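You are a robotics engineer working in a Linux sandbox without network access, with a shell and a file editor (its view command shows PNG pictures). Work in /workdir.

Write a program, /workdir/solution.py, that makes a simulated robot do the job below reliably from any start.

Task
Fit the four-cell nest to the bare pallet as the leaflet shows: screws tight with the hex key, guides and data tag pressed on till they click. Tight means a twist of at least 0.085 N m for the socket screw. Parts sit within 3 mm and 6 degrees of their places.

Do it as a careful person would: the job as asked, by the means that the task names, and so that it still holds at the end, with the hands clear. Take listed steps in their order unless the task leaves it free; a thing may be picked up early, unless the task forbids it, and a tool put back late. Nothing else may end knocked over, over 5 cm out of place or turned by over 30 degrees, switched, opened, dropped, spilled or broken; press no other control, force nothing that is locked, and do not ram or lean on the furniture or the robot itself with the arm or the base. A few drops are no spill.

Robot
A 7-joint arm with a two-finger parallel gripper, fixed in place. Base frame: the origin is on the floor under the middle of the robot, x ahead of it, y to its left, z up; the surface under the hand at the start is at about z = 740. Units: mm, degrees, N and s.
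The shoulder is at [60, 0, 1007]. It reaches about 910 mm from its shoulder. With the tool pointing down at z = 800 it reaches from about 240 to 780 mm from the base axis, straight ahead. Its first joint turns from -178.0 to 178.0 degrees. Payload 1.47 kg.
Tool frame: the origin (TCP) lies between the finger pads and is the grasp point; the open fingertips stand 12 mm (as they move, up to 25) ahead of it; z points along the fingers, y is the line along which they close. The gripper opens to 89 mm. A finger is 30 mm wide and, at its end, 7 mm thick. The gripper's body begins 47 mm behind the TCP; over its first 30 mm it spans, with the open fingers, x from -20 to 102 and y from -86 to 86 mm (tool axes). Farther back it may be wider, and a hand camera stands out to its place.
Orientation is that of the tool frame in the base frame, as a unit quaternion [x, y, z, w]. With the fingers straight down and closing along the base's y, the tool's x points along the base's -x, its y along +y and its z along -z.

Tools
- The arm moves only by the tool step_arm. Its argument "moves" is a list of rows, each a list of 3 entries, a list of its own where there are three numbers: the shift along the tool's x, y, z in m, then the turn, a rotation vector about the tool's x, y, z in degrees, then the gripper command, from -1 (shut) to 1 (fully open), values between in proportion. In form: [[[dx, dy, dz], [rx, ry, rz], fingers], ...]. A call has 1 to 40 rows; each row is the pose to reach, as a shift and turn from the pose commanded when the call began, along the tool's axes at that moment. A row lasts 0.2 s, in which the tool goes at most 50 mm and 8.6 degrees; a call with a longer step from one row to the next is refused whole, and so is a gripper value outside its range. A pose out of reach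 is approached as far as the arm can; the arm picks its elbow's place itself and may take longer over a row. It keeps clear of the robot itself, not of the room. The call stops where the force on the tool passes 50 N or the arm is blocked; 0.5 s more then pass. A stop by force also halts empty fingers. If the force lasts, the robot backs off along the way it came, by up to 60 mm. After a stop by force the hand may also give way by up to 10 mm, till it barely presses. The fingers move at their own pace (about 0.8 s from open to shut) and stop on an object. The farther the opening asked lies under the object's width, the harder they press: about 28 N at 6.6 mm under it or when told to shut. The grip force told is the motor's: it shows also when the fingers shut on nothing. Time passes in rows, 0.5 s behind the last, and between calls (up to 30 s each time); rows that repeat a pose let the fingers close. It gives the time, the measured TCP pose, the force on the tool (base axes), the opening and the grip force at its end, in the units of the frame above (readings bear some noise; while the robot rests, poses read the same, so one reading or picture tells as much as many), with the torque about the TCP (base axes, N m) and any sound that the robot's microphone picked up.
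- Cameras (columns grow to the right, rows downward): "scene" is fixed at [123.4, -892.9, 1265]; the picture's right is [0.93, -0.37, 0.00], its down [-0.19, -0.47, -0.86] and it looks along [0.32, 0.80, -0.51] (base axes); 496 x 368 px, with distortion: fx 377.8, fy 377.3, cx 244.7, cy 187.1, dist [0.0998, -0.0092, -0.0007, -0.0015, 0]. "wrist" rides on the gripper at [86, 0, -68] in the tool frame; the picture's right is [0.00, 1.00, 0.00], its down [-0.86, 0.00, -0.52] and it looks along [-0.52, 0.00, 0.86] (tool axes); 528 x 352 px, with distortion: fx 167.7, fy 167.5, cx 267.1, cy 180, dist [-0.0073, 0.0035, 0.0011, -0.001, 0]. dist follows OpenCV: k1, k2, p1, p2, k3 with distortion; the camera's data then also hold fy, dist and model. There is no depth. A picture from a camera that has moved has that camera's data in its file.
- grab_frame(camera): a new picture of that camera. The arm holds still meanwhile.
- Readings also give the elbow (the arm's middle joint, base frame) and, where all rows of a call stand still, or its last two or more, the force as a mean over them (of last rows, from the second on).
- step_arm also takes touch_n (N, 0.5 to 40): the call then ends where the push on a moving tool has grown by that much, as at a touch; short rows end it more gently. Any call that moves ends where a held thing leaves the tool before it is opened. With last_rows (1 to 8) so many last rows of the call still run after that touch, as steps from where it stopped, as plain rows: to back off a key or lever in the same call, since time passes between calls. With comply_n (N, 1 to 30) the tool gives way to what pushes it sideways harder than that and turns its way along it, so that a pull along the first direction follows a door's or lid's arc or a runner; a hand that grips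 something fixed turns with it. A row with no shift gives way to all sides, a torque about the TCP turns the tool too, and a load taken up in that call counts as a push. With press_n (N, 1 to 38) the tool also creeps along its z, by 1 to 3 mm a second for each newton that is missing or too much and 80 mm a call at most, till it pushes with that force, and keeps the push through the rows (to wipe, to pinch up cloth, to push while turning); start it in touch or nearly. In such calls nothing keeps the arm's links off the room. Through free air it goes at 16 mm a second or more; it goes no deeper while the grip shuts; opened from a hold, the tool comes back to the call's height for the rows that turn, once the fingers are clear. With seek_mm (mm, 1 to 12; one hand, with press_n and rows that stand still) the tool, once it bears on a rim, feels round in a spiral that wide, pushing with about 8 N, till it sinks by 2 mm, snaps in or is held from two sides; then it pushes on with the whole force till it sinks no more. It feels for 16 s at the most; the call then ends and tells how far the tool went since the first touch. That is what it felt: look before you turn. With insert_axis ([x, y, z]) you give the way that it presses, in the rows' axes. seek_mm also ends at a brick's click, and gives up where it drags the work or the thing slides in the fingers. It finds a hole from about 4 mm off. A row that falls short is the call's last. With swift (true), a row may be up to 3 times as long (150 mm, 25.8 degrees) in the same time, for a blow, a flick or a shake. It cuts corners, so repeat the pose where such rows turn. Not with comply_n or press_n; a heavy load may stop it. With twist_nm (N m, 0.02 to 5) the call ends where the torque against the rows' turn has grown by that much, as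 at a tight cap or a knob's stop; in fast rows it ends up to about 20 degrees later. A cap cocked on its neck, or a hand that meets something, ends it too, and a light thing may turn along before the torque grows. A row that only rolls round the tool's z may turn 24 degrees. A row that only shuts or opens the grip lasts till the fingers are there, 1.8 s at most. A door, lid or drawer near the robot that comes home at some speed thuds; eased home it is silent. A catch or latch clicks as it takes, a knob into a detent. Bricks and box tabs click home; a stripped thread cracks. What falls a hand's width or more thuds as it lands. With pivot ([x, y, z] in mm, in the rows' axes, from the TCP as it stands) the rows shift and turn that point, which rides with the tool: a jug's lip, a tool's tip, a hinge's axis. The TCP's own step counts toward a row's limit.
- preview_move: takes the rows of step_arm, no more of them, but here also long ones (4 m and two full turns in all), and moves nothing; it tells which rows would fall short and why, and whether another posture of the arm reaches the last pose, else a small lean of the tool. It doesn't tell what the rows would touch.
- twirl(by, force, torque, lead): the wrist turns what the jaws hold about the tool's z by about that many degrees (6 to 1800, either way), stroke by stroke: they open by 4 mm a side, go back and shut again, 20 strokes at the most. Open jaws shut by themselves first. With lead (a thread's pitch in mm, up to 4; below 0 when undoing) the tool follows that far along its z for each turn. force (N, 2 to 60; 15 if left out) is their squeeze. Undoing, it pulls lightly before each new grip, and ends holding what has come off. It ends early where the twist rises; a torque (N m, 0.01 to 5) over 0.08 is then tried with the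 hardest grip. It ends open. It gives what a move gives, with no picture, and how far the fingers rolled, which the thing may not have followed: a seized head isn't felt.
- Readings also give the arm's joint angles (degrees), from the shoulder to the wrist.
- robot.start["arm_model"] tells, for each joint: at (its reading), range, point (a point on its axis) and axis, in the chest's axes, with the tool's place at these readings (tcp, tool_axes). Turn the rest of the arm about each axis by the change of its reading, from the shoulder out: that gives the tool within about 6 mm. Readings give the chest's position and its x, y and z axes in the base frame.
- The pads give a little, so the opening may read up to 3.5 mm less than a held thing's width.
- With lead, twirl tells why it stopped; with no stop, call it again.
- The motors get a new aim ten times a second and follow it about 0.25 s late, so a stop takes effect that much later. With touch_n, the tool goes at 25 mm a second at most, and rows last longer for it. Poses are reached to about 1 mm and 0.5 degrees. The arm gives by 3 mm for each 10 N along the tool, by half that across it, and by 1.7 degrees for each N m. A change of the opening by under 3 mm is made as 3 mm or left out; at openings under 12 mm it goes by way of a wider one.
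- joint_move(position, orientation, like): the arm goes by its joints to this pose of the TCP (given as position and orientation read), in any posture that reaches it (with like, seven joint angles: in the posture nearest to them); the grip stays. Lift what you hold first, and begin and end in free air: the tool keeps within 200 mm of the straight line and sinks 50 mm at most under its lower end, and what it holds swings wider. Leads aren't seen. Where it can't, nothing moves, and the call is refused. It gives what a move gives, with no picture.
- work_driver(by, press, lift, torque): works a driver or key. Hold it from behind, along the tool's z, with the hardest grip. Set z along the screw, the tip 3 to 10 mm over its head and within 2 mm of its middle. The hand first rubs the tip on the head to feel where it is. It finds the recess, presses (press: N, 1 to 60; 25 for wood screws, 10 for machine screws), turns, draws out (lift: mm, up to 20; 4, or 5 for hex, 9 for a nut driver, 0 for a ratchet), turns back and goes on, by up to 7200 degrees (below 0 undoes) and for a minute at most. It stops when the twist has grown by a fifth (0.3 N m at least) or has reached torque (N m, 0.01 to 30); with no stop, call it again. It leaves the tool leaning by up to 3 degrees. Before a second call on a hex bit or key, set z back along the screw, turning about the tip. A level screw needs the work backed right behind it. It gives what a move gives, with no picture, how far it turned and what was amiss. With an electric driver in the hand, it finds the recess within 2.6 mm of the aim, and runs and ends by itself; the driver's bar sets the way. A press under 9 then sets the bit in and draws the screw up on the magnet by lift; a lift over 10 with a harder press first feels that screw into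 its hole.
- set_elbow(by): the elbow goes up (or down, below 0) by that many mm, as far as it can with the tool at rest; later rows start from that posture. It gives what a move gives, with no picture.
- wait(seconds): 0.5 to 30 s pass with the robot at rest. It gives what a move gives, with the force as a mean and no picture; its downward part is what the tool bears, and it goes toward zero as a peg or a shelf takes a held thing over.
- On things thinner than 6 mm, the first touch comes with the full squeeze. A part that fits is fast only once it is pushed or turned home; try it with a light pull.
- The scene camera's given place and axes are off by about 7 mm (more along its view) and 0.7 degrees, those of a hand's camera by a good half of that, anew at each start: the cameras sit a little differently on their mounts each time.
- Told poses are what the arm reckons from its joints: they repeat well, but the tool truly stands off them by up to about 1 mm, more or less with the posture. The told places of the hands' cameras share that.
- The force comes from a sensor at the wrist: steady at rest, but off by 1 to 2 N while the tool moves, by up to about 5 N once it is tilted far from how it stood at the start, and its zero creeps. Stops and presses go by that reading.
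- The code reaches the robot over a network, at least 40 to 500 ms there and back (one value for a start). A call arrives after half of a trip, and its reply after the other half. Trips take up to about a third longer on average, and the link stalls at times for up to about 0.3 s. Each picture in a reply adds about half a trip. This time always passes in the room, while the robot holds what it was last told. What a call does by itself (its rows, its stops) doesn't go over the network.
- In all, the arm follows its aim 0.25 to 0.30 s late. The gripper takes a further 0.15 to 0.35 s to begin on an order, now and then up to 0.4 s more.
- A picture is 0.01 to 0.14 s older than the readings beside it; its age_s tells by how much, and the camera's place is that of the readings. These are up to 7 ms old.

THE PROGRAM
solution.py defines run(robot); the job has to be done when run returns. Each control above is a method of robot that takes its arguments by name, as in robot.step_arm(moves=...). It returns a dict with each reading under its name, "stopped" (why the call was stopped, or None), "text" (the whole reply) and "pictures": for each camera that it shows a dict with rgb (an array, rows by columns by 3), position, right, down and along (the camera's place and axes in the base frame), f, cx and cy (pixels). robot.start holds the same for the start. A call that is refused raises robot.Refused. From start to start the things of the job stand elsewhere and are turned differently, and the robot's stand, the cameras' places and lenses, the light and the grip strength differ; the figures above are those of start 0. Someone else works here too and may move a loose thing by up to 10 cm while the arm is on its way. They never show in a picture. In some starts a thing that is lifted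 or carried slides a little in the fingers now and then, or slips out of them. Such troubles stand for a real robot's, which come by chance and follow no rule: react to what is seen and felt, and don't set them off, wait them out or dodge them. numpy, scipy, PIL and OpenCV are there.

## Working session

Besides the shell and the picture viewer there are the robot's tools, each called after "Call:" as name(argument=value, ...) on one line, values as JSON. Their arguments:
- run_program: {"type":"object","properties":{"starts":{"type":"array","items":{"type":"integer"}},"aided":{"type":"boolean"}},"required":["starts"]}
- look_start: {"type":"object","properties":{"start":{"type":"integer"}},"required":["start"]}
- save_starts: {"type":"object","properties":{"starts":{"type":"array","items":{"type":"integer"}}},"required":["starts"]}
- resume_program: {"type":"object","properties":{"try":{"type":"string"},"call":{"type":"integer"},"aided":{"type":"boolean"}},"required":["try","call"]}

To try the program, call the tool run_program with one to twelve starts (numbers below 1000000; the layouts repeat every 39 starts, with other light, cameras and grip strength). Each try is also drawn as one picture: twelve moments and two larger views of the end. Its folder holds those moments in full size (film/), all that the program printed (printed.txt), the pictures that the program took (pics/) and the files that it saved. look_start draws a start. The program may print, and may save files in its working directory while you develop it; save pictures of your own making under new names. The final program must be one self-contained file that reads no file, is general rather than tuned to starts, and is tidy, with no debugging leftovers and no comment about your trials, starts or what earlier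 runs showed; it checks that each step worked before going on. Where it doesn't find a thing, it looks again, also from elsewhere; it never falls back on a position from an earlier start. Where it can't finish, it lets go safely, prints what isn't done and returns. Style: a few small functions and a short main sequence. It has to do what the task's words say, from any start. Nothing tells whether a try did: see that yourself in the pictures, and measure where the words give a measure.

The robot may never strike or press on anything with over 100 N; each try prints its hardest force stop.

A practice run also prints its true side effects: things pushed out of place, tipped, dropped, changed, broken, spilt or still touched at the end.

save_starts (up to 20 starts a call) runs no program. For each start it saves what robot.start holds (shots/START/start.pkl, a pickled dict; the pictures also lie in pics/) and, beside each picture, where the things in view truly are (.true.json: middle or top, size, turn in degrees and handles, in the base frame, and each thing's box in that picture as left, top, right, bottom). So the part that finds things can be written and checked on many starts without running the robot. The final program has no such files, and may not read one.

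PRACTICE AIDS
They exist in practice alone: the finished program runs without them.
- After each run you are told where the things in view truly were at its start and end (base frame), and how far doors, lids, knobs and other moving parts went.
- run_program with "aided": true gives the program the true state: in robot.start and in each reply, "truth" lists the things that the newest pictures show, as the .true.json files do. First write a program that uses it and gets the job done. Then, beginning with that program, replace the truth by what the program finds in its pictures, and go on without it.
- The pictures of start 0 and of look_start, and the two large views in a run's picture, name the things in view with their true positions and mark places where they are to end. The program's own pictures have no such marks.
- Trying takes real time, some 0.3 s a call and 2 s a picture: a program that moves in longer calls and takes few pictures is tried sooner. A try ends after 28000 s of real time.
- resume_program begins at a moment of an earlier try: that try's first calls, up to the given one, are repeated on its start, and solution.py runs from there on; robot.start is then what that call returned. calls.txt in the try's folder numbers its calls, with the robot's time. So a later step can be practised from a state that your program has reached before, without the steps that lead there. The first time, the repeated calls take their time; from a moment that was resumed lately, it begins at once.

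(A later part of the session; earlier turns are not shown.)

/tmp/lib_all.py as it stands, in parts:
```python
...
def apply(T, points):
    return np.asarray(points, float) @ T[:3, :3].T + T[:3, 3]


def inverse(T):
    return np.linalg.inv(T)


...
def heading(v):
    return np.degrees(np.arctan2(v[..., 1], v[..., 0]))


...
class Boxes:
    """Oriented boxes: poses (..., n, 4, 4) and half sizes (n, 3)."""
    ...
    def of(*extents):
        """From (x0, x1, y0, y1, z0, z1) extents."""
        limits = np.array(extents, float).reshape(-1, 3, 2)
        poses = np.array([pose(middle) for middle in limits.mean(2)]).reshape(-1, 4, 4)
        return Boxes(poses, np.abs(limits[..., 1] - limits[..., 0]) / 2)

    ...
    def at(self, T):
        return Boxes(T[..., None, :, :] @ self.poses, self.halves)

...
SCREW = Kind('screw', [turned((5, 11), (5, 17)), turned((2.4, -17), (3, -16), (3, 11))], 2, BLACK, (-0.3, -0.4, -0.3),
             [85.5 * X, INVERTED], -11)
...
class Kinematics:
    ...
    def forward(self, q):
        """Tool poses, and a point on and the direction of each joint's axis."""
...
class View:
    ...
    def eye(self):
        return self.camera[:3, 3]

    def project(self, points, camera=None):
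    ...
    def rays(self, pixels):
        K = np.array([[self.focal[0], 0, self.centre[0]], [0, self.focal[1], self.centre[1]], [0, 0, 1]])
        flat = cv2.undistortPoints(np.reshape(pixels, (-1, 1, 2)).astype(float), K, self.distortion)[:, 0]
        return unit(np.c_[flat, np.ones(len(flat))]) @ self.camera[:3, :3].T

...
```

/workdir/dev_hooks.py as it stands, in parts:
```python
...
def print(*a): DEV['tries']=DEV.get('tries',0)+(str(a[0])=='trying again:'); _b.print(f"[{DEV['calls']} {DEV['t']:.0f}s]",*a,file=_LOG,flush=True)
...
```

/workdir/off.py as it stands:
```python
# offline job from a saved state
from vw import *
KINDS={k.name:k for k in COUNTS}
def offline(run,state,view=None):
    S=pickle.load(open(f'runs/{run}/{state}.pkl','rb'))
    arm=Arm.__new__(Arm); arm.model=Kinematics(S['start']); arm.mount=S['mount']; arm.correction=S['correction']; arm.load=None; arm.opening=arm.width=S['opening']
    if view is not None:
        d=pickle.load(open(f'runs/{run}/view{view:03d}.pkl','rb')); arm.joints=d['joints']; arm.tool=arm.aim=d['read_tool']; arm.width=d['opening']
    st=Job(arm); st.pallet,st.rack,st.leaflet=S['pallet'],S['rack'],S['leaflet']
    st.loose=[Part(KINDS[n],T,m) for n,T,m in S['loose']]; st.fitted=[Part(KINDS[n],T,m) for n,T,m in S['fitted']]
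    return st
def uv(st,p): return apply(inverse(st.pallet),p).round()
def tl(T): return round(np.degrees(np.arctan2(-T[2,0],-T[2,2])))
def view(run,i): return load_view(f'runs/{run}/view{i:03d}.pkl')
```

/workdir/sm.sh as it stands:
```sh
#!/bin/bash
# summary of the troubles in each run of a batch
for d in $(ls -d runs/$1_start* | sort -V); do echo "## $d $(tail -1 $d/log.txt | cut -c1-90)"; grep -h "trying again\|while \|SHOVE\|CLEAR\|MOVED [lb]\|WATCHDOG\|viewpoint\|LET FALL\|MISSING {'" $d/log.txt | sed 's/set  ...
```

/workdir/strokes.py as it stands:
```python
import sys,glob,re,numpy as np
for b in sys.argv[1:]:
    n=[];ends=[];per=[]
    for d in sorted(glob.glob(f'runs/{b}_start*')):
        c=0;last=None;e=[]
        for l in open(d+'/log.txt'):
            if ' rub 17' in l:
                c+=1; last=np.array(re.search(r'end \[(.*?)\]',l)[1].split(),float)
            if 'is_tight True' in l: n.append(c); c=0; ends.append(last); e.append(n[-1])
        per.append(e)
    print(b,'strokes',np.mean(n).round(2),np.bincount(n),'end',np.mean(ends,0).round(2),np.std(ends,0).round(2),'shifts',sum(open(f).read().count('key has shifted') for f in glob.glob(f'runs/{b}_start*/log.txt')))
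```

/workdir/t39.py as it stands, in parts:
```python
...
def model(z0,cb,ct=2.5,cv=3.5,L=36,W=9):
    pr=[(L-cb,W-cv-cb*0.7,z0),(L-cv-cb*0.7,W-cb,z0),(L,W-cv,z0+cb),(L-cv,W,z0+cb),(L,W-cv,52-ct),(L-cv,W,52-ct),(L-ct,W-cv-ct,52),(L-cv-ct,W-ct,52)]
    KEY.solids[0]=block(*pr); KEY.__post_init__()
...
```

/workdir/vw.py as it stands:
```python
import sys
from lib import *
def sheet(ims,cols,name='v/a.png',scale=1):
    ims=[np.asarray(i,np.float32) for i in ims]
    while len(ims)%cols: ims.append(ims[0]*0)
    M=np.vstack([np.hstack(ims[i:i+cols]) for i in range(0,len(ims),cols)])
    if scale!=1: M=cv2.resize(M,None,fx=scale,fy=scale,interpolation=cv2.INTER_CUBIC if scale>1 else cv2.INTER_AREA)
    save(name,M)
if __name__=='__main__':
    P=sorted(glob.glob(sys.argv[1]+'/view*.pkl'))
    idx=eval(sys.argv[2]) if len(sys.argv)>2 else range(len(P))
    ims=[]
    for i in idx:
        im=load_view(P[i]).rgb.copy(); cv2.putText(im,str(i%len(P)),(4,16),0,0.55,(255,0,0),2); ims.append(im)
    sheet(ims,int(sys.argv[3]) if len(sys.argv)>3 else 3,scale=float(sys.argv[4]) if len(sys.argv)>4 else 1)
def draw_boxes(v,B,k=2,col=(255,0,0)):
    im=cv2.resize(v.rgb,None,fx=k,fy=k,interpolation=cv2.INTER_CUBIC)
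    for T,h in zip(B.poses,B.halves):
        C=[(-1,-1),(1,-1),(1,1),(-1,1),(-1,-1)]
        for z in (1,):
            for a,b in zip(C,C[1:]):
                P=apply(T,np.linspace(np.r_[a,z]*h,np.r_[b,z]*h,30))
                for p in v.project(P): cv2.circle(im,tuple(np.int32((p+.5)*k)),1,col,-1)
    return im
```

```bash
cd /workdir && python3 strokes.py 043 045; ./sm.sh 045 6 | cut -c1-170 | head -120
```

```text
043 strokes 7.19 [ 0  0  0  0  0  0  0 40  7  1] end [ 0.22  0.16 -9.26] [0.51 0.44 0.26] shifts 18
045 strokes 7.28 [ 0  0  0  0  0  0  0 31  8  0  1] end [ 0.29  0.12 -8.76] [0.49 0.67 0.41] shifts 25
## runs/045_start134 [1126 2224s] the nest is fitted
  [51 107s] it slipped out of the fingers
  [73 146s] LET FALL rail [493. 281. 816.] tilt 0
  [73 146s] it slipped out of the fingers
  [97 188s] LET FALL rail [556.  31. 832.] tilt 0
  [97 188s] it slipped out of the fingers
  [500 1096s] the key has shifted in the fingers
## runs/045_start136 [966 1706s] the nest is fitted
  [33 50s] MISSING {'screw': 1}
  [235 381s] LET FALL screw [585.  46. 878.] tilt -38
  [235 381s] it slipped out of the fingers
  [296 471s] LET FALL hex key [ 596. -170.  912.] tilt 0
  [296 471s] it slipped out of the fingers
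  [318 507s] LET FALL hex key [ 630. -308.  852.] tilt -19
## runs/045_start139 [923 1556s] the nest is fitted
  [51 87s] LET FALL rail [537.   6. 842.] tilt 0
  [51 87s] it slipped out of the fingers
  [136 216s] LET FALL screw [ 420. -452.  869.] tilt -63
  [136 216s] it slipped out of the fingers
  [281 439s] LET FALL screw [ 550. -183.  881.] tilt -3
  [281 439s] it slipped out of the fingers
## runs/045_start142 [1849 3801s] WATCHDOG
  [83 136s] LET FALL rail [428.  59. 851.] tilt 0
  [83 136s] it slipped out of the fingers
  [106 166s] LET FALL rail [396.   9. 843.] tilt 15
  [106 166s] it slipped out of the fingers
  [167 259s] LET FALL screw [474. -88. 851.] tilt 11
  [167 259s] it slipped out of the fingers
## runs/045_start156 [945 1996s] the nest is fitted
  [500 1124s] LET FALL side guide [577. -94. 840.] tilt 0
  [500 1124s] it slipped out of the fingers
  [548 1214s] the side guide seems to have moved
      x2
  [688 1496s] LET FALL stop post [ 620. -152.  859.] tilt 0
  [688 1496s] it slipped out of the fingers
## runs/045_start160 [1304 2169s] the nest is fitted
  [51 86s] LET FALL rail [166. 644. 829.] tilt 0
  [51 86s] it slipped out of the fingers
      x2
  [124 188s] LET FALL rail [249. 588. 878.] tilt 14
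  [124 188s] it slipped out of the fingers
  [236 350s] the screw is not properly between the fingers
## runs/045_start161 [1059 1863s] the nest is fitted
  [331 582s] the key has shifted in the fingers
      x2
  [413 755s] while recovering: it slipped out of the fingers
  [473 850s] LET FALL hex key [486. 162. 931.] tilt 0
  [473 850s] it slipped out of the fingers
  [610 1137s] the key has shifted in the fingers
## runs/045_start162 [990 1660s] the nest is fitted
  [50 90s] LET FALL rail [412. 418. 842.] tilt 0
  [50 90s] it slipped out of the fingers
  [81 133s] LET FALL rail [345. 358. 893.] tilt -15
  [81 133s] it slipped out of the fingers
  [190 282s] SHOVE screw [242. -10. -26.] [   0. -147.    0.] False 0 0
  [226 342s] SHOVE screw [ 232. -102.  -13.] [  0. -63.   0.] False 0 0
## runs/045_start163 [812 1401s] the nest is fitted
  [76 137s] LET FALL rail [290. 509. 855.] tilt 0
  [76 137s] it slipped out of the fingers
  [705 1253s] LET FALL stop post [405. 306. 866.] tilt -15
  [705 1253s] it slipped out of the fingers
## runs/045_start164 [984 1600s] the nest is fitted
  [55 96s] LET FALL rail [482. 418. 842.] tilt 0
  [55 96s] it slipped out of the fingers
  [322 481s] LET FALL hex key [722. 184. 907.] tilt 0
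  [322 481s] it slipped out of the fingers
  [386 576s] LET FALL hex key [559. 342. 932.] tilt 0
  [386 576s] it slipped out of the fingers
## runs/045_start165 [218 351s] LOOK FOR {'screw': 1} view 55
  [30 44s] MISSING {'screw': 1}
  [46 86s] LET FALL rail [232. 507. 843.] tilt 0
  [46 86s] it slipped out of the fingers
  [127 204s] LET FALL screw [661. 246. 838.] tilt -34
  [127 204s] it slipped out of the fingers
  [214 340s] it is no longer where it was seen
## runs/045_start166 [1205 2064s] the nest is fitted
  [48 86s] LET FALL rail [539. 353. 826.] tilt 0
  [48 86s] it slipped out of the fingers
  [74 129s] LET FALL rail [536.  56. 842.] tilt 0
  [74 129s] it slipped out of the fingers
      x2
  [302 499s] LET FALL screw [668.  59. 877.] tilt -13
```

```bash
cd /workdir && python3 - <<'E'
from off import *
import pickle
st=offline('045_start165','state203')
for i in range(50,58):
    try: d=pickle.load(open(f'runs/045_start165/view{i:03d}.pkl','rb'))
    except Exception as e: print(i,'none'); continue
    T=d['read_tool']; f=st.arm.model.forward(d['joints'][None])
    print(i,d['call'],d['joints'],T[:3,3].round(),tl(T),round(heading(T[:3,0])),'wrist',f[1][0,5].round(),'sh',st.arm.model.shoulder.round(), uv(st,T[:3,3]))
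print(st.arm.model.limits)
print([(p.kind.name,uv(st,p.place)) for p in st.loose if p.kind is SCREW])
E
tail -5 runs/045_start165/calls.txt; grep -c joint_move runs/045_start165/calls.txt; ls runs/045_start165/film | head -20
```

```text
50 210 [ 86.5  50.1  -6.7  69.  -20.8  27.4  39.6] [194. 786. 900.] -38 60 wrist [ 136.  590. 1058.] sh [  60.    0. 1007.] [-414.  151.  129.]
51 212 [71.6 39.5  0.1 78.3 -5.9 42.7 15.3] [298. 680. 902.] -20 60 wrist [ 238.  537. 1108.] sh [  60.    0. 1007.] [-266.  150.  131.]
52 214 [ 66.7  50.    4.1  72.3  11.1  20.8 -20.5] [332. 750. 888.] -38 80 wrist [ 269.  551. 1038.] sh [  60.    0. 1007.] [-291.  224.  117.]
53 216 [114.5  46.6   1.2  75.   -0.9  58.3  35.8] [-222.  595.  810.] 0 80 wrist [-188.  526. 1057.] sh [  60.    0. 1007.] [-573. -278.   40.]
54 218 [136.2  46.9  -8.8  91.8 -50.1  39.8 109.9] [-276.  561.  756.] -38 60 wrist [-281.  411.  966.] sh [  60.    0. 1007.] [-587. -340.  -14.]
55 224 [108.7  25.8  14.4 100.6 -10.6  34.4   8.1] [-280.  555.  906.] -20 120 wrist [-191.  427. 1113.] sh [  60.    0. 1007.] [-586. -347.  136.]
56 none
57 none
[[-171.  171.]
 [-112.  114.]
 [-171.  171.]
 [   1.  166.]
 [-171.  171.]
 [ -91.  174.]
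 [-171.  171.]]
[('screw', array([ 276., -188.,  -26.])), ('screw', array([-361.,  291.,  -26.]))]
1295 1536.6 s step_arm
1296 1537.7 s step_arm
1297 1538.7 s step_arm
1298 1539.8 s step_arm
1299 1540.9 s step_arm
84
00_0s.png
01_64s.png
02_101s.png
03_163s.png
04_259s.png
05_398s.png
06_543s.png
07_741s.png
08_912s.png
09_1120s.png
10_1307s.png
11_1541s.png
```

View /workdir/runs/045_start165/film.png

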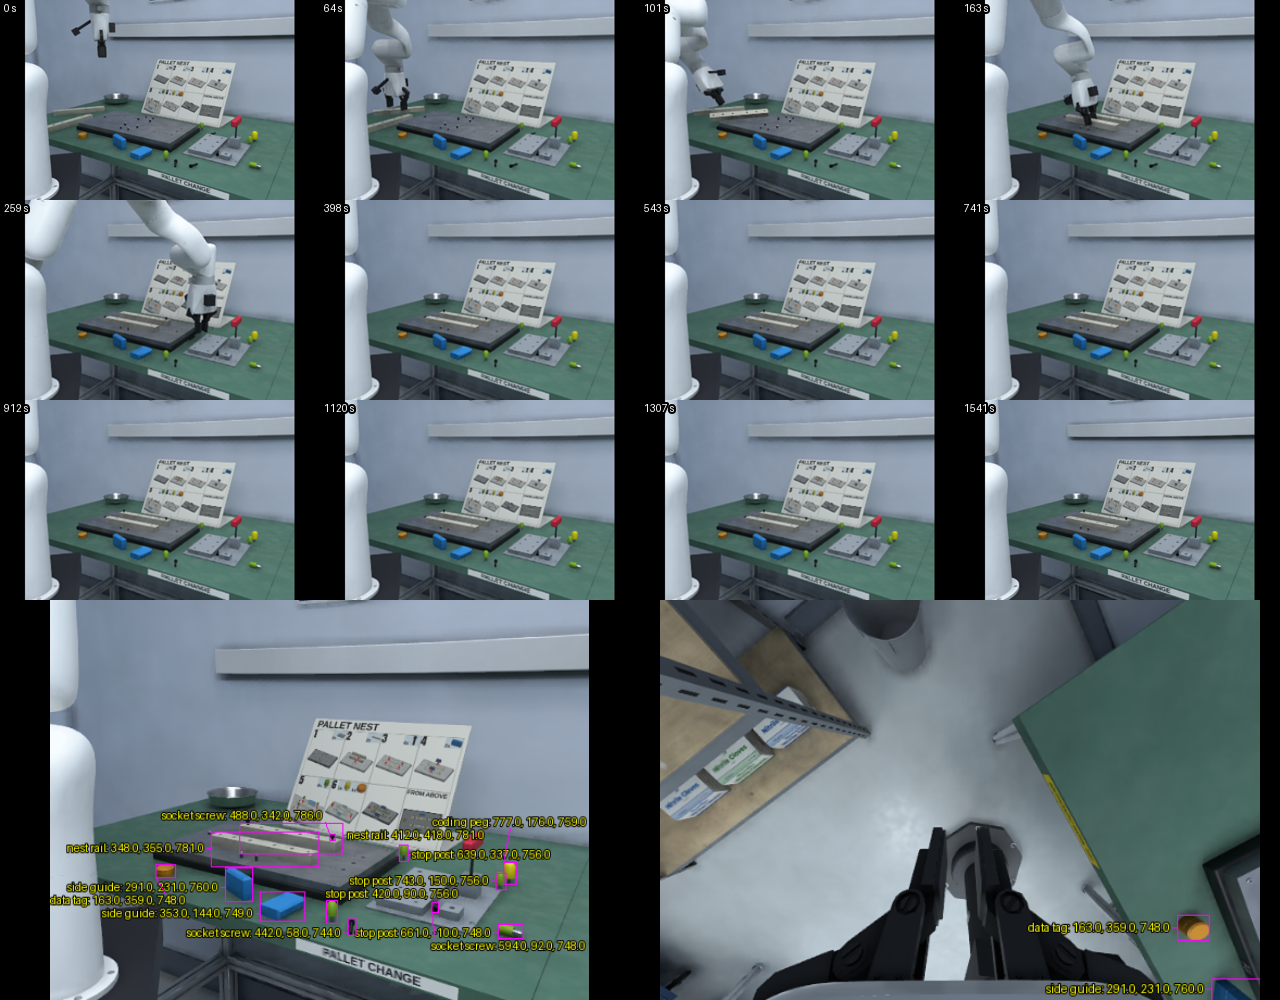

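```bash
cd /workdir; python3 - <<'E'
from off import *
st=offline('045_start165','state203')
ims=[]
for i in (50,53,54,55):
    v=view('045_start165',i)
    B=Boxes.of((-620,650,-260,380,-31,-30)).at(st.pallet)
    im=cv2.resize(v.rgb,None,fx=1.5,fy=1.5)
    for a,b in (((-620,-260),(-620,380)),((-620,-260),(0,-260)),((-560,-260),(-560,380))):
        P=apply(st.pallet,np.c_[np.linspace(a,b,60),np.full(60,-30)])
        ok=((P-v.eye)@(v.told[:3,2]))>20
        for p in v.project(P[ok]): cv2.circle(im,tuple(np.int32((p+.5)*1.5)),1,(255,0,0),-1)
    ims.append(im)
sheet(ims,2)
E
```

```text
(no output)
```

View /workdir/v/a.png

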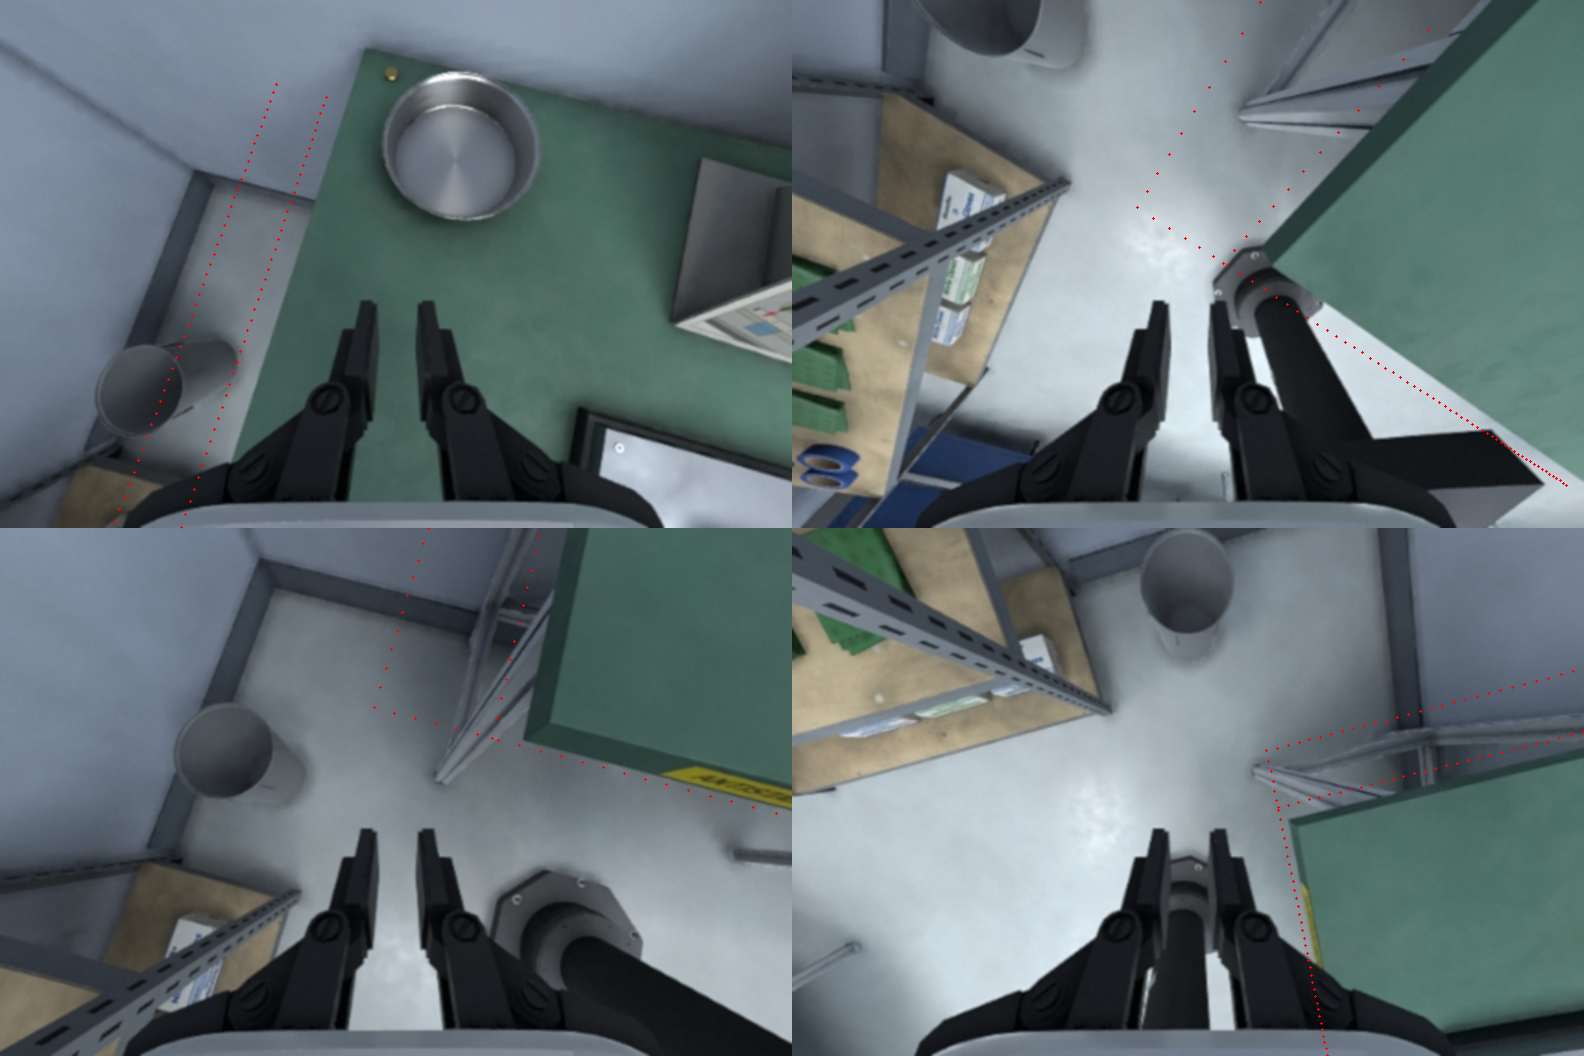

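```bash
cd /workdir && sed -n 1,235p src/e_finding.py
```

```text
# ---------------------------------------------------------------- finding parts in pictures

CELL = 2.0
TUMBLES = Rotation.random(3000, random_state=0).as_matrix()
EDGE_BIAS = 0.25    # pixels by which blur makes a part look smaller


@dataclass
class Site:
    """What parts can lie on, be hidden by and stand in."""
    supports: Boxes
    blockers: Boxes
    holes: np.ndarray       # the middles of their rims
    known: list             # parts that are not looked for


def yielding(shifts=(), turns=(), lever=0 * Z):
    """The stiffness of a part that can shift along some axes and turn about others, lever away from its middle."""
    motions = np.array([4 * np.r_[axis, 0, 0, 0] for axis in shifts]
                       + [7 * np.r_[np.radians(np.cross(lever, axis)), axis] for axis in turns])
    return inverse(motions.T @ motions + 1e-5 * np.eye(6))


FREE = yielding((X, Y, Z), (X, Y, Z))
RESTING = yielding((X, Y), (Z,))
FIXED = 1e9 * np.eye(6)


def outline(view, kind, T, obstacles, count=48):
    """The visible points of the part's outline, and the outline's normals there in the picture."""
    hulls, points, normals = [], [], []
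    for solid in kind.solids[:kind.shown]:
        corners = apply(T, solid)
        pixels = np.float32(view.project(corners))
        order = cv2.convexHull(pixels, returnPoints=False)[:, 0]
        after = np.roll(order, -1)
        sides = pixels[after] - pixels[order]
        ends = np.cumsum(distance(sides, 0) + 1e-6)
        along = (np.arange(count) + 0.5) / count * ends[-1]
        i = np.searchsorted(ends, along)
        back = ((ends[i] - along) / (distance(sides[i], 0) + 1e-6))[:, None]
        points.append(back * corners[order[i]] + (1 - back) * corners[after[i]])
        normals.append(unit(sides[i] + 1e-9) @ [[0, -1], [1, 0]])
        hulls.append(pixels[order])
    points, normals = np.vstack(points), np.vstack(normals)
    keep = view.shows(points + 1.5 * unit(view.eye - T[:3, 3]) + Z, obstacles)
    if len(hulls) > 1:
        beside = view.project(points) + normals
        keep &= [all(cv2.pointPolygonTest(hull, tuple(p), False) < 0 for hull in hulls) for p in beside]
    return points[keep], normals[keep]


def edges(view, kind, T, obstacles, reach):
    """Along the outline: how it moves with the pose, how far off the picture's edge is, and how clear that is."""
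    points, normals = outline(view, kind, T, obstacles)
    if kind is KEY_SHAFT and len(points) < 16:
        points, normals = outline(view, kind, T, obstacles, 200)
    if len(points) < 12:
        return np.zeros((0, 6)), np.zeros(0), np.zeros(0), np.zeros(0)
    pixels = view.project(points)
    slopes = np.stack([np.sum((view.project(points + axis) - pixels) * normals, 1) for axis in (X, Y, Z)], 1)
    scale = np.median(distance(slopes, 0))
    span = max(2.0, reach * scale)
    steps = np.arange(-np.ceil(span) - 2, np.ceil(span) + 2.1, 0.5)
    profile = sample(view.smooth, pixels[:, None] + steps[:, None] * normals[:, None], cv2.INTER_CUBIC).clip(0)
    likeness = np.log(profile + 8) @ kind.mix
    leaves = np.clip((likeness[:, :-6] - likeness[:, 6:] - 0.1) / 0.25, 0, 1)
    change, steps = distance(profile[:, 2:-4], profile[:, 4:-2]), steps[3:-3] + EDGE_BIAS
    best = (leaves * change * np.exp(-0.5 * (steps / span) ** 2))[:, 1:-1].argmax(1) + 1
    before, peak, after = (change[np.arange(len(best)), best + k] for k in (-1, 0, 1))
    offsets = steps[best] + np.clip(0.25 * (before - after) / np.minimum(before - 2 * peak + after, -1e-9), -0.5, 0.5)
    clear = leaves[np.arange(len(best)), best]
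    motion = np.hstack([slopes, np.radians(np.cross(points - T[:3, 3], slopes))])
    return motion, offsets, clear, np.exp(-(offsets / (0.5 + 0.7 * scale)) ** 2)


def fit_outline(kind, T, views, obstacles, stiffness, reaches=(6, 4, 3, 2, 1.5)):
    """The part whose outline lies best on the pictures' edges, starting from the pose T."""
    for reach in reaches:
        found = [edges(view, kind, T, obstacles, reach) for view in views]
        if kind is KEY:
            found += [edges(view, KEY_SHAFT, T, obstacles + KEY_HANDLE.at(T), reach) for view in views]
        motion, offsets, clear, near = map(np.concatenate, zip(*found))
        step = np.zeros(6)
        for _ in range(3):
            weighted = motion.T * (clear / (1 + ((offsets - motion @ step) / (0.4 * reach)) ** 2))
            step = np.linalg.solve(weighted @ motion + stiffness, weighted @ offsets)
        T = nudged(T, step)
    return Part(kind, T, np.sum(clear * near) / (len(near) + 6))


def best_views(views, kind, T, obstacles, count=4):
    """The views that show most of the part from nearest by."""
    worth = [len(outline(view, kind, T, obstacles)[0]) / distance(view.eye, T[:3, 3]) for view in views]
    return [views[i] for i in np.argsort(worth)[::-1][:count]]


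def agreement(kind, views, points, obstacles):
    """For a map of points: the share of the views that see the kind's colour there."""
    votes = np.array([sample(view.mask(kind.colour), view.project(points)) for view in views])
    likely = votes.sum(0) > 0.5
    shown = np.array([view.shows(points[likely], obstacles) for view in views])
    share = np.zeros(likely.shape, np.float32)
    share[likely] = (votes[:, likely] * shown).sum(0) / (shown.sum(0) + 0.3)
    return share


def footprint(kind, T):
    """A filter that answers 1 to the part's shape from above, and less to larger shapes."""
    middle = int(kind.size * 0.7 / CELL) + 5
    inside = np.zeros((2 * middle + 1,) * 2, np.uint8)
    for solid in kind.solids[:kind.shown]:
        corners = apply(T, solid)[:, :2]
        corners = ((corners - unit(corners - corners.mean(0))) / CELL + middle) * 16
        cv2.fillConvexPoly(inside, cv2.convexHull(np.int32(corners)), 1, shift=4)
    ring = cv2.dilate(inside, np.ones((7, 7))) - cv2.dilate(inside, np.ones((3, 3)))
    return np.float32(inside / inside.sum() - 0.6 * ring / ring.sum())


def grounded(part, site):
    """The part, without any match where it would hang in the air, be sunk into its support or double a known one."""
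    kind, T = part.kind, part.pose
    if kind in (POST, PEG) and T[2, 2] < -0.95:     # over a hole, it only seems to stand on its head
        T = next((pose((*T[:2, 3], hole[2] + kind.seat)) for hole in site.holes if distance(hole[:2], T[:2, 3]) < 2.5), T)
    foot = apply(T, (0, 0, kind.points[:, 2].min()))
    in_hole = T[2, 2] > 0.85 and distance(site.holes[:, :2], foot[:2]).min() < 6
    points = apply(T, kind.solids[0] if in_hole else kind.points)
    sunk = (site.supports.grown([-2.5, -2.5, 0]).top(points) - points[:, 2]).max()
    slack, allowance = (4.0, 0.12) if kind is KEY else (0, 0)       # the key's thin shaft shines, and fits less well
    possible = (sunk < 2.5 + slack and kind.boxes.at(T).gap(site.blockers) < 3.5 + slack
                and part.is_apart_from(other for other in site.known if other.kind is kind))
    return Part(kind, raised(T, max(0.0, sunk - slack)), (part.match + allowance) * possible)


def right_way_up(part, views, obstacles):
    """A part whose outline is much the same upside down, turned as the dark holes in one of its faces show."""
    patch = np.array([[(x, y, 0) for x in np.linspace(-1, 1, 7)] for y in np.linspace(-1, 1, 7)])

    def darkness(T):
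        total = 0.0
        for view, dot in itertools.product(views, FACE_DOTS.get(part.kind, [])):
            middle, normal = apply(T, dot), T[:3, 2] * np.sign(dot[2])
            facing = normal @ unit(view.eye - middle)
            if facing > 0.15 and view.shows(middle[None] + normal, obstacles)[0]:
                hole, face = (sample(view.image(GREY), view.project(apply(T, dot + reach * patch))) for reach in (3, 8))
                total += facing * (0.8 - np.percentile(hole, 15) / max(np.median(face), 1))
        return total

    flipped = part.pose @ turn(INVERTED)
    return Part(part.kind, flipped, part.match) if darkness(flipped) > darkness(part.pose) + 0.03 else part


def settle(kind, guesses, views, site):
    """The best fit from resting poses; a leaning pose is taken only where it is clearly better."""
    views = best_views(views, kind, guesses[0], site.blockers)
    fits = sorted((fit_outline(kind, T, views, site.blockers, RESTING) for T in guesses), key=lambda part: -part.match)
    if fits[0].match > 0.3 and len(views) > 1:
        for part in fits[:2]:
            fits.append(fit_outline(kind, part.pose, views, site.blockers, FREE, (4, 3, 2, 1.5, 1.5)))
            fits[-1].match -= 0.06
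    return right_way_up(max((grounded(part, site) for part in fits), key=lambda part: part.match), views, site.blockers)


def bridging(T, obstacles):
    """A rail's level pose T, pitched and raised so that it rests on whatever is under it."""
    along, slopes = np.linspace(-120, 120, 61), np.linspace(-0.4, 0.4, 81)
    heights = obstacles.top(T[:3, 3] + np.outer(along, T[:3, 0]))
    lifts = (heights - np.outer(slopes, along)).max(1)
    i = (lifts + np.abs(slopes)).argmin()
    pitch = np.cross(T[:3, 0], Z) * np.degrees(np.arctan(slopes[i]))
    return nudged(T, np.r_[0, 0, lifts[i] - apply(T, RAIL.points)[:, 2].min(), pitch])


def find_resting(kind, count, views, ground, site):
    """Parts of a kind that rest on the ground, a map of points in rows along y and columns along x."""
    frame = turn(Z * heading(ground[0, 1] - ground[0, 0]))
    share = agreement(kind, views, ground + Z * (4 if kind is SCREW else 13), site.blockers)
    yaws = range(0, 180, 3) if kind is RAIL else range(0, 360, 15)
    laid = [[turn(Z * yaw) @ rest for yaw in ([0] if kind.is_round and abs(rest[2, 2]) > 0.9 else yaws)] for rest in kind.laid(kind.rests)]
    answers = [np.array([cv2.filter2D(share, -1, footprint(kind, T)) for T in poses]) for poses in laid]
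    best = np.max([answer.max(0) for answer in answers], 0)
    parts = []
    for _ in range(count + 8):
        if best.max() < 0.3 or sum(part.match > 0.65 for part in parts) >= count:
            break
        away = distance(ground[..., :2], ground.reshape(-1, 3)[best.argmax(), :2])
        near = away < 0.4 * kind.size
        guesses = []
        for poses, answer in zip(laid, answers):
            i, j = np.unravel_index(answer[:, near].argmax(), (len(poses), near.sum()))
            guess, reverse = (pose(ground[near][j]) @ frame @ poses[k] for k in (i, i - len(poses) // 2))
            guesses += [bridging(guess, site.blockers)] if kind is RAIL else [guess, reverse][:len(poses)]
        part = settle(kind, guesses, views, site)
        best[away < 0.3 * kind.size] = 0
        if part.match > 0.45 and part.is_apart_from(parts):
            parts.append(part)
            covered = cv2.convexHull(np.int32(apply(inverse(pose(ground[0, 0]) @ frame) @ part.pose, kind.points)[:, :2] / CELL))
            covered = cv2.dilate(cv2.fillConvexPoly(np.zeros(best.shape), covered, 1), np.ones((5, 5))) > 0
            for answer in answers + [best]:
                answer[..., covered] = 0
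    return parts


def sightings(kind, views):
    """Places where lines of sight to patches of the kind's colour meet."""
    lines, places = [], [np.zeros((0, 3))]
    for view in views:
        _, _, stats, middles = cv2.connectedComponentsWithStats(np.uint8(view.mask(kind.colour)))
        lines.append((view.eye, view.rays(middles[stats[:, 4] > 30])))
    for (eye, ours), (other_eye, theirs) in itertools.combinations(lines, 2):
        normals = np.cross(ours[:, None], theirs)
        spread = distance(normals, 0) + 1e-9
        along = np.sum(np.cross(other_eye - eye, theirs) * normals, -1) / spread ** 2
        meet = (np.abs(normals @ (other_eye - eye)) < 6 * spread) & (spread > 0.2) & (np.abs(along - 250) < 200)
        places.append((eye + along[..., None] * ours[:, None])[meet])
    return np.vstack(places)


def attitudes(kind, place, views, obstacles):
    """Poses at any angle that cover the patches of colour round a place, the best first, and the share covered."""
    coloured = np.vstack(kind.solids[:kind.shown])
    middle = coloured.mean(0)
    probes = [(kind.colour, 0.75 * (coloured[::len(coloured) // 40 + 1] - middle))]
    if kind is KEY:
        probes.append((BLACK, np.linspace(KEY_TIP, 25 * Z, 12) - middle))
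    cover = 0
    for colour, points in probes:
        points = place + points @ TUMBLES.transpose(0, 2, 1)
        cover += np.mean([sample(cv2.blur(view.mask(colour), (3, 3)), view.project(points)) for view in views], (0, 2))
    best = cover.argsort()[::-1][:60]
    return [pose(place, R) @ pose(-middle) for R in TUMBLES[best]], cover.max() / len(probes)


def find_leaning(kind, known, views, ground, site):
    """Parts of a kind that lie at any angle, away from the known ones."""
```

```bash
cd /workdir && sed -n 235,329p src/e_finding.py; python3 - <<'E'
from off import *
import glob
# extents of truth at start in pallet frame, over all layouts
import json
U={}
for f in sorted(glob.glob('runs/04[2345]_start*/state.pkl')):
    S=pickle.load(open(f,'rb'))
    for t in S['truth']:
        p=apply(inverse(S['pallet']),t['centre'])
        U.setdefault(t['name'],[]).append(p)
for n,P in U.items():
    P=np.array(P); print(n,len(P),P.min(0).round(),P.max(0).round())
E
```

```text
    """Parts of a kind that lie at any angle, away from the known ones."""
    places = sightings(kind, views)
    places = places[[distance(ground[::8, ::8], place).min() < 100 for place in places]]
    places = places[np.abs(places[:, 2] - site.supports.top(places) - 45) < 50]
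    places = places[agreement(kind, views, places[None], site.blockers)[0] > 0.6] if len(places) else places
    found, parts = [], []
    for place in places:
        if all(distance(place, other) > 5 for other in [part.place for part in known] + [other for other, *_ in found]):
            near = [view for view in sorted(views, key=lambda view: distance(view.eye, place))
                    if view.shows(place[None] + 3 * Z, site.blockers)[0]][:3]
            if len(near) > 1 and len(found) < 40:
                found.append((place, near, *attitudes(kind, place, near, site.blockers)))
    for _, near, poses, cover in sorted(found, key=lambda entry: -entry[3])[:4]:
        guesses = []
        for T in poses if cover > 0.55 else []:
            if all(T[:3, 2] @ other[:3, 2] < 0.9 or not kind.is_round and abs(T[:3, 0] @ other[:3, 0]) < 0.85 for other in guesses):
                guesses.append(T)
        fits = [fit_outline(kind, T, near, site.blockers, FREE, (8, 6, 4, 3, 2, 1.5)) for T in guesses[:7]]
        parts += [right_way_up(grounded(Part(kind, part.pose, part.match - 0.1), site), near, site.blockers) for part in fits]
    return parts


def find_sunk_screws(views, ground, site):
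    """Screws that have fallen into a deep hole and show little more than their heads."""
    dark = agreement(SCREW, views, site.holes[None] + Z * (SCREW_RISE + 3), site.blockers)[0] > 0.6
    guesses = [pose(hole + Z * (SCREW_RISE + SCREW.seat)) for hole in site.holes[dark] if distance(ground, hole).min() < 5]
    fits = [fit_outline(SCREW, T, best_views(views, SCREW, T, site.blockers), site.blockers, FIXED, (2,)) for T in guesses]
    return [grounded(part, site) for part in fits if part.match > 0.65]


def find_coloured(kind, count, views, ground, site):
    """The count best parts of a kind, at most."""
    parts = find_resting(kind, count, views, ground, site) + (find_sunk_screws(views, ground, site) if kind is SCREW else [])
    sure = [part for part in parts if part.match > 0.7]
    if len(sure) < count and kind is not RAIL:
        parts += find_leaning(kind, sure, views, ground, site)
    best = []
    for part in sorted(parts, key=lambda part: -part.match):
        if part.match > 0.45 and part.is_apart_from(best):
            best.append(part)
    return best[:count]


def fit_rail(T, views, obstacles):
    """The rail whose holes lie best on those in the pictures, starting from the pose T."""
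    for search in (8.0, 3.0):
        seen = [(view, *measure_dots(view, T, RAIL_DOTS, search, obstacles)) for view in views]

        def misfit(step):
            errors = [(view.project(apply(nudged(T, step), points)) - pixels).ravel() for view, points, pixels in seen]
            return np.concatenate(errors + [step * [0.01, 0.01, 0.1, 0.3, 0.3, 0.01]])

        fit = least_squares(misfit, np.zeros(6), loss='soft_l1', f_scale=0.4)
        T = nudged(T, fit.x)
    holes = {tuple(point) for _, points, _ in seen for point in points}
    return Part(RAIL, T, len(holes) / 6 * (np.median(np.abs(fit.fun)) < 0.7))


def find_rails(known, views, levels, obstacles):
    """The rails, other than the known ones, that lie on one of the levels."""
    rails = list(known)
    for level, view in itertools.product(levels, views):
        spots = dark_spots(view, level + RAIL_HEIGHT)
        while len(rails) < len(RAIL_PLACES):
            for rail in rails:
                spots = spots[np.abs(apply(inverse(rail.pose), spots)[:, :2] / [130, 20]).max(1) > 1]
            T = find_pattern(spots, RAIL_DOTS, level + RAIL.seat, spare=1, tolerance=2.5)
            rail = None if T is None else fit_rail(T, best_views(views, RAIL, T, obstacles), obstacles)
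            if rail is None or rail.match < 0.8 or not rail.is_apart_from(rails):
                break
            rails.append(rail)
    return rails[len(known):]


def find_leaflet(views, ground):
    """The leaflet's pose, from where its lower edge ends the green mat."""
    green = np.zeros(ground.shape[:2], np.float32)
    for view in views:
        light = view.image(GREY)
        mat = np.pad(np.float32((view.image((-1, 1, 0)) > 0.13 * light) & (light > 40))[1:-1, 1:-1], 1)
        green = np.maximum(green, sample(mat, view.project(ground)))
    middle = 130
    x, y = np.meshgrid(*[np.arange(-middle, middle + 1) * CELL] * 2)
    best = (0, None)
    for yaw in np.arange(-25, 25.1, 0.5):
        along, back = np.moveaxis(np.stack([x, y], -1) @ turn(Z * yaw)[:2, :2], -1, 0)
        depth = np.minimum(210 - np.abs(along), back)
        rim = np.float32(-np.sign(depth) * (np.abs(depth) < 10) * (back < 60))
        answer = cv2.filter2D(green, -1, 2 * rim / np.abs(rim).sum())
        if answer.max() > best[0]:
            place = ground.reshape(-1, 3)[answer.argmax()]
            best = (answer.max(), pose(place) @ turn(Z * (yaw + heading(ground[0, 1] - ground[0, 0]))))
    return best[1] if best[0] > 0.55 else None


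nest rail 96 [-464. -120.  -20.] [-264.  131.  -19.]
stop post 192 [ -43. -215.  -23.] [514. 257. -10.]
coding peg 48 [  -5. -229.  -20.] [496. 237.  -7.]
side guide 96 [-319. -233.  -22.] [365. -53. -10.]
socket screw 192 [ -70. -224.  -27.] [510. 261. -10.]
data tag 48 [-388. -241.  -23.] [163.  95. -22.]
bare pallet 48 [ -1.  -1. -10.] [ 1.  1. -9.]
hex key 48 [389.  28.  25.] [391.  32.  26.]
leaflet 48 [-82. 252. 102.] [123. 335. 103.]
prismatic cell 50 [711.  38.  22.] [828.  42.  23.]
steel parts dish 47 [-401.  334.  -10.] [-398.  337.   -9.]
bridge busbar 7 [719. -87. -21.] [804. -85. -20.]
```

```bash
cd /workdir && cp -r src src_045 && python3 - <<'E'
from off import *
S=pickle.load(open('runs/045_start165/state.pkl','rb'))
print([t for t in S['truth'] if 'dish' in t['name']][:1])
st=offline('045_start165','state203')
v=view('045_start165',55)
# bench corner pixel in the 1.5x picture
for px in ((1290-792,820-528),):
    r=v.rays(np.array([px])/1.5)[0]; p=v.eye+r*(740-v.eye[2])/r[2]; print(uv(st,p))
v=view('045_start165',50)
r=v.rays(np.array([(366,48)])/1.5)[0]; p=v.eye+r*(740-v.eye[2])/r[2]; print(uv(st,p))
E
sed -n 37,70p src/b_models.py; grep -n "def raised" -B1 -A8 src/a_geometry.py; cat mc.py | head -70
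```

```text
[{'name': 'steel parts dish', 'centre': [334.0, 907.0, 761.0], 'size': [150.0, 146.0, 42.0], 'yaw': -45.0, 'tilt': 0, 'foot_top_z': [740.0, 782.0]}]
[-543. -250.  -30.]
[-533.  453.  -30.]
# ---------------------------------------------------------------- the station

# Pallet frame: origin in the middle of its top, x towards the coding holes, the 4 CELLS hole at -y.
BENCH_TOP = 740.0
PALLET_HEIGHT = 30.0
RAIL_HEIGHT = 22.0
DOWEL_HEIGHT = 12.0
SCREW_RISE = 5.0        # how far a screw stands up before it is turned in
SCREW_HOLES = [(108, 45), (-108, 45), (108, -45), (-108, -45)]
POST_HOLES = [(71, 45), (-71, 45), (71, -45), (-71, -45)]
RAIL_PLACES = [(0, 45), (0, -45)]
GUIDE_PLACES = [(0, 85.5), (0, -85.5)]
FOUR_CELL_HOLE = (180, -40)
TAG_STUD = (-180, 0)
PALLET_DOTS = np.array([(x, y, 0, 3) for x, y in SCREW_HOLES] + [(180, y, 0, 4) for y in (-40, 0, 40)], float)
PALLET_BODY = Boxes.of((-219, 219, -120, 120, -30, 0), (-223, 223, -124, 124, -30, -14))
PALLET_PINS = Boxes.of(*[(x - r, x + r, y - r, y + r, 0, top) for x, y, r, top in
                         [(x, y, 4, DOWEL_HEIGHT) for x in (-30, 30) for _, y in RAIL_PLACES]
                         + [(x, y, 3, 10) for x in (-18, 18) for _, y in GUIDE_PLACES] + [(*TAG_STUD, 4, 8)]])

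# Rack frame: origin on the bench under the key's stand, axes like the pallet's.
RACK_DOTS = np.array([(x, y, 18, r) for x in (-100, -55) for y, r in ((25, 4.2), (-20, 4.2), (-65, 3.1), (-110, 3.1))]
                     + [(0, -100, 18, 4.2)], float)
RACK_BODY = Boxes.of((-130, 40, -140, 55, 0, 4), (-117.5, -37.5, -127.5, 42.5, 0, 18),
                     (-15, 15, -115, -85, 0, 18), (-15, 15, -15, 15, 0, 40))
KEY_STAND = pose((0, 0, 56)) @ turn(Z * 90)
STAND_DEPTH = 36.0


# Leaflet frame: origin in the middle of the board's lower edge, y backwards.
LEAFLET_BOXES = (Boxes.of((-213, 213, -3, 8, 0, 300)).at(turn(-X * 26.8))
                 + Boxes.of((-213, 213, 0, 196, 0, 6), (-213, 213, 70, 196, 0, 130)))


46-
47:def raised(T, height):
48-    return pose((0, 0, height)) @ T
49-
50-
51-def set_upright(T, pivot):
52-    """T, which leans a little, turned about a point on its z axis so that this points up."""
53-    return nudged(T @ pose(pivot * Z), np.r_[0, 0, 0, np.degrees(np.cross(T[:3, 2], Z))]) @ pose(-pivot * Z)
54-
55-
# dry run of the recovery from random resting places
import sys,re
from t31 import *
import lib
exec(open("src/z_main.py").read())
lib.print=lambda *a:None
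def rig(st,log):
    arm=st.arm; arm.tool=pose((450,0,1000)); arm.clicks=0; arm.joints=np.array([0,10,0,110,0,60,0.])
    st.inspect=lambda p:p
    def take(p,pl): st.loose.remove(p); arm.load=Part(p.kind,inverse(pl.hold)); st.taken_by=pl; arm.tool=pl.goal@pl.hold; st.last=(p,pl)
    def lay(goal,j):
        p,pl=st.last; 
        if p.kind is RAIL and abs(goal[2,2])<0.9:
            goal=pose(goal[:3,3]-Z*5)@turn(Z*heading(goal[:3,0]))@turn(UPRIGHT if goal[2,2]>0 else LYING)
        st.loose.append(Part(p.kind,goal)); arm.load=None
        log.append(f"stage:{p.kind.name[-5:]}w{pl.width:.0f}c{pl.cost:.0f}")
    def shove(p,pu):
        way=(pu.end[:3,3]-pu.start[:3,3]); log.append(f"PUSH{(way@st.pallet[:3,:3])[:2].round().astype(int).tolist()}{'s' if pu.on_shank else ''}")
        p.pose=pose(way*(1-3/np.linalg.norm(way))*(0.4 if pu.on_shank else 1))@p.pose
    def settle_in(slot,known):
        part=Part(slot.kind,slot.pose); st.loose=[o for o in st.loose if o is not known]
        (st.loose if slot.kind is KEY else st.fitted).append(part); return True
    st.take,st.lay_down,st.shove,st.settle_in=take,lay,shove,settle_in
    st.insert=lambda *a:True; st.let_go=lambda:setattr(arm,'load',None)
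    def recover(t): log.append('TROUBLE:'+str(t)); raise Stuck
    st.recover=recover
def one(seed,kinds):
    rng=np.random.default_rng(seed); kind=KINDS[rng.choice(kinds)]
    run=rng.choice(sorted(glob.glob('runs/04[23]_start*')))[5:]
    L=[int(l[1:].split()[0]) for l in open(f'runs/{run}/log.txt') if f'=== advance {kind.name}' in l or kind is KEY and '=== tighten' in l]
    call=L[0] if kind is KEY else L[-1]
    st,_=case(run,call+1)
    slot=st.key_stand() if kind is KEY else [s for n,f,s in steps(st) if s.kind is kind and f.__name__=='advance'][-1]
    st.loose=[p for p in st.loose if p.kind is not kind]
    while True:
        at=apply(st.pallet,(rng.uniform(-270,460),rng.uniform(-200,210),0)); at[2]=st.supports().top(at[None])[0]
        rests=kind.laid([r for r in kind.rests if r is not INVERTED and not(kind in(POST,PEG) and r is UPRIGHT)])
        yaw=rng.uniform(0,360) if rng.random()<.5 else 90*rng.integers(4)+rng.normal()*4
        T=pose(at,st.pallet[:3,:3])@turn(Z*yaw)@rests[rng.integers(len(rests))]
        gap=kind.boxes.at(T).gap(st.obstacles().above(at[2]+1.5))
        if st.supports().top(apply(T,0.7*kind.points)).min()>at[2]-1 and 0<gap<(3 if rng.random()<.9 else 30): break
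    part=Part(kind,T); st.loose.append(part); log=[]; rig(st,log); t=time.time()
    try: st.persist(st.advance,slot); ok='ok'
    except Stuck: ok='STUCK'
    R=(inverse(st.pallet)@T)[:3,:3]
    print(seed,run,ok,kind.name,uv(st,T[:3,3]).astype(int).tolist(),'z',R[:,2].round(1).tolist(),'x',R[:,0].round(1).tolist(),round(time.time()-t),' '.join(log[:8]),len(log),flush=True)
    return st,T,slot
if __name__=='__main__':
    for seed in eval(sys.argv[1]): one(seed,sys.argv[2].split(','))
```

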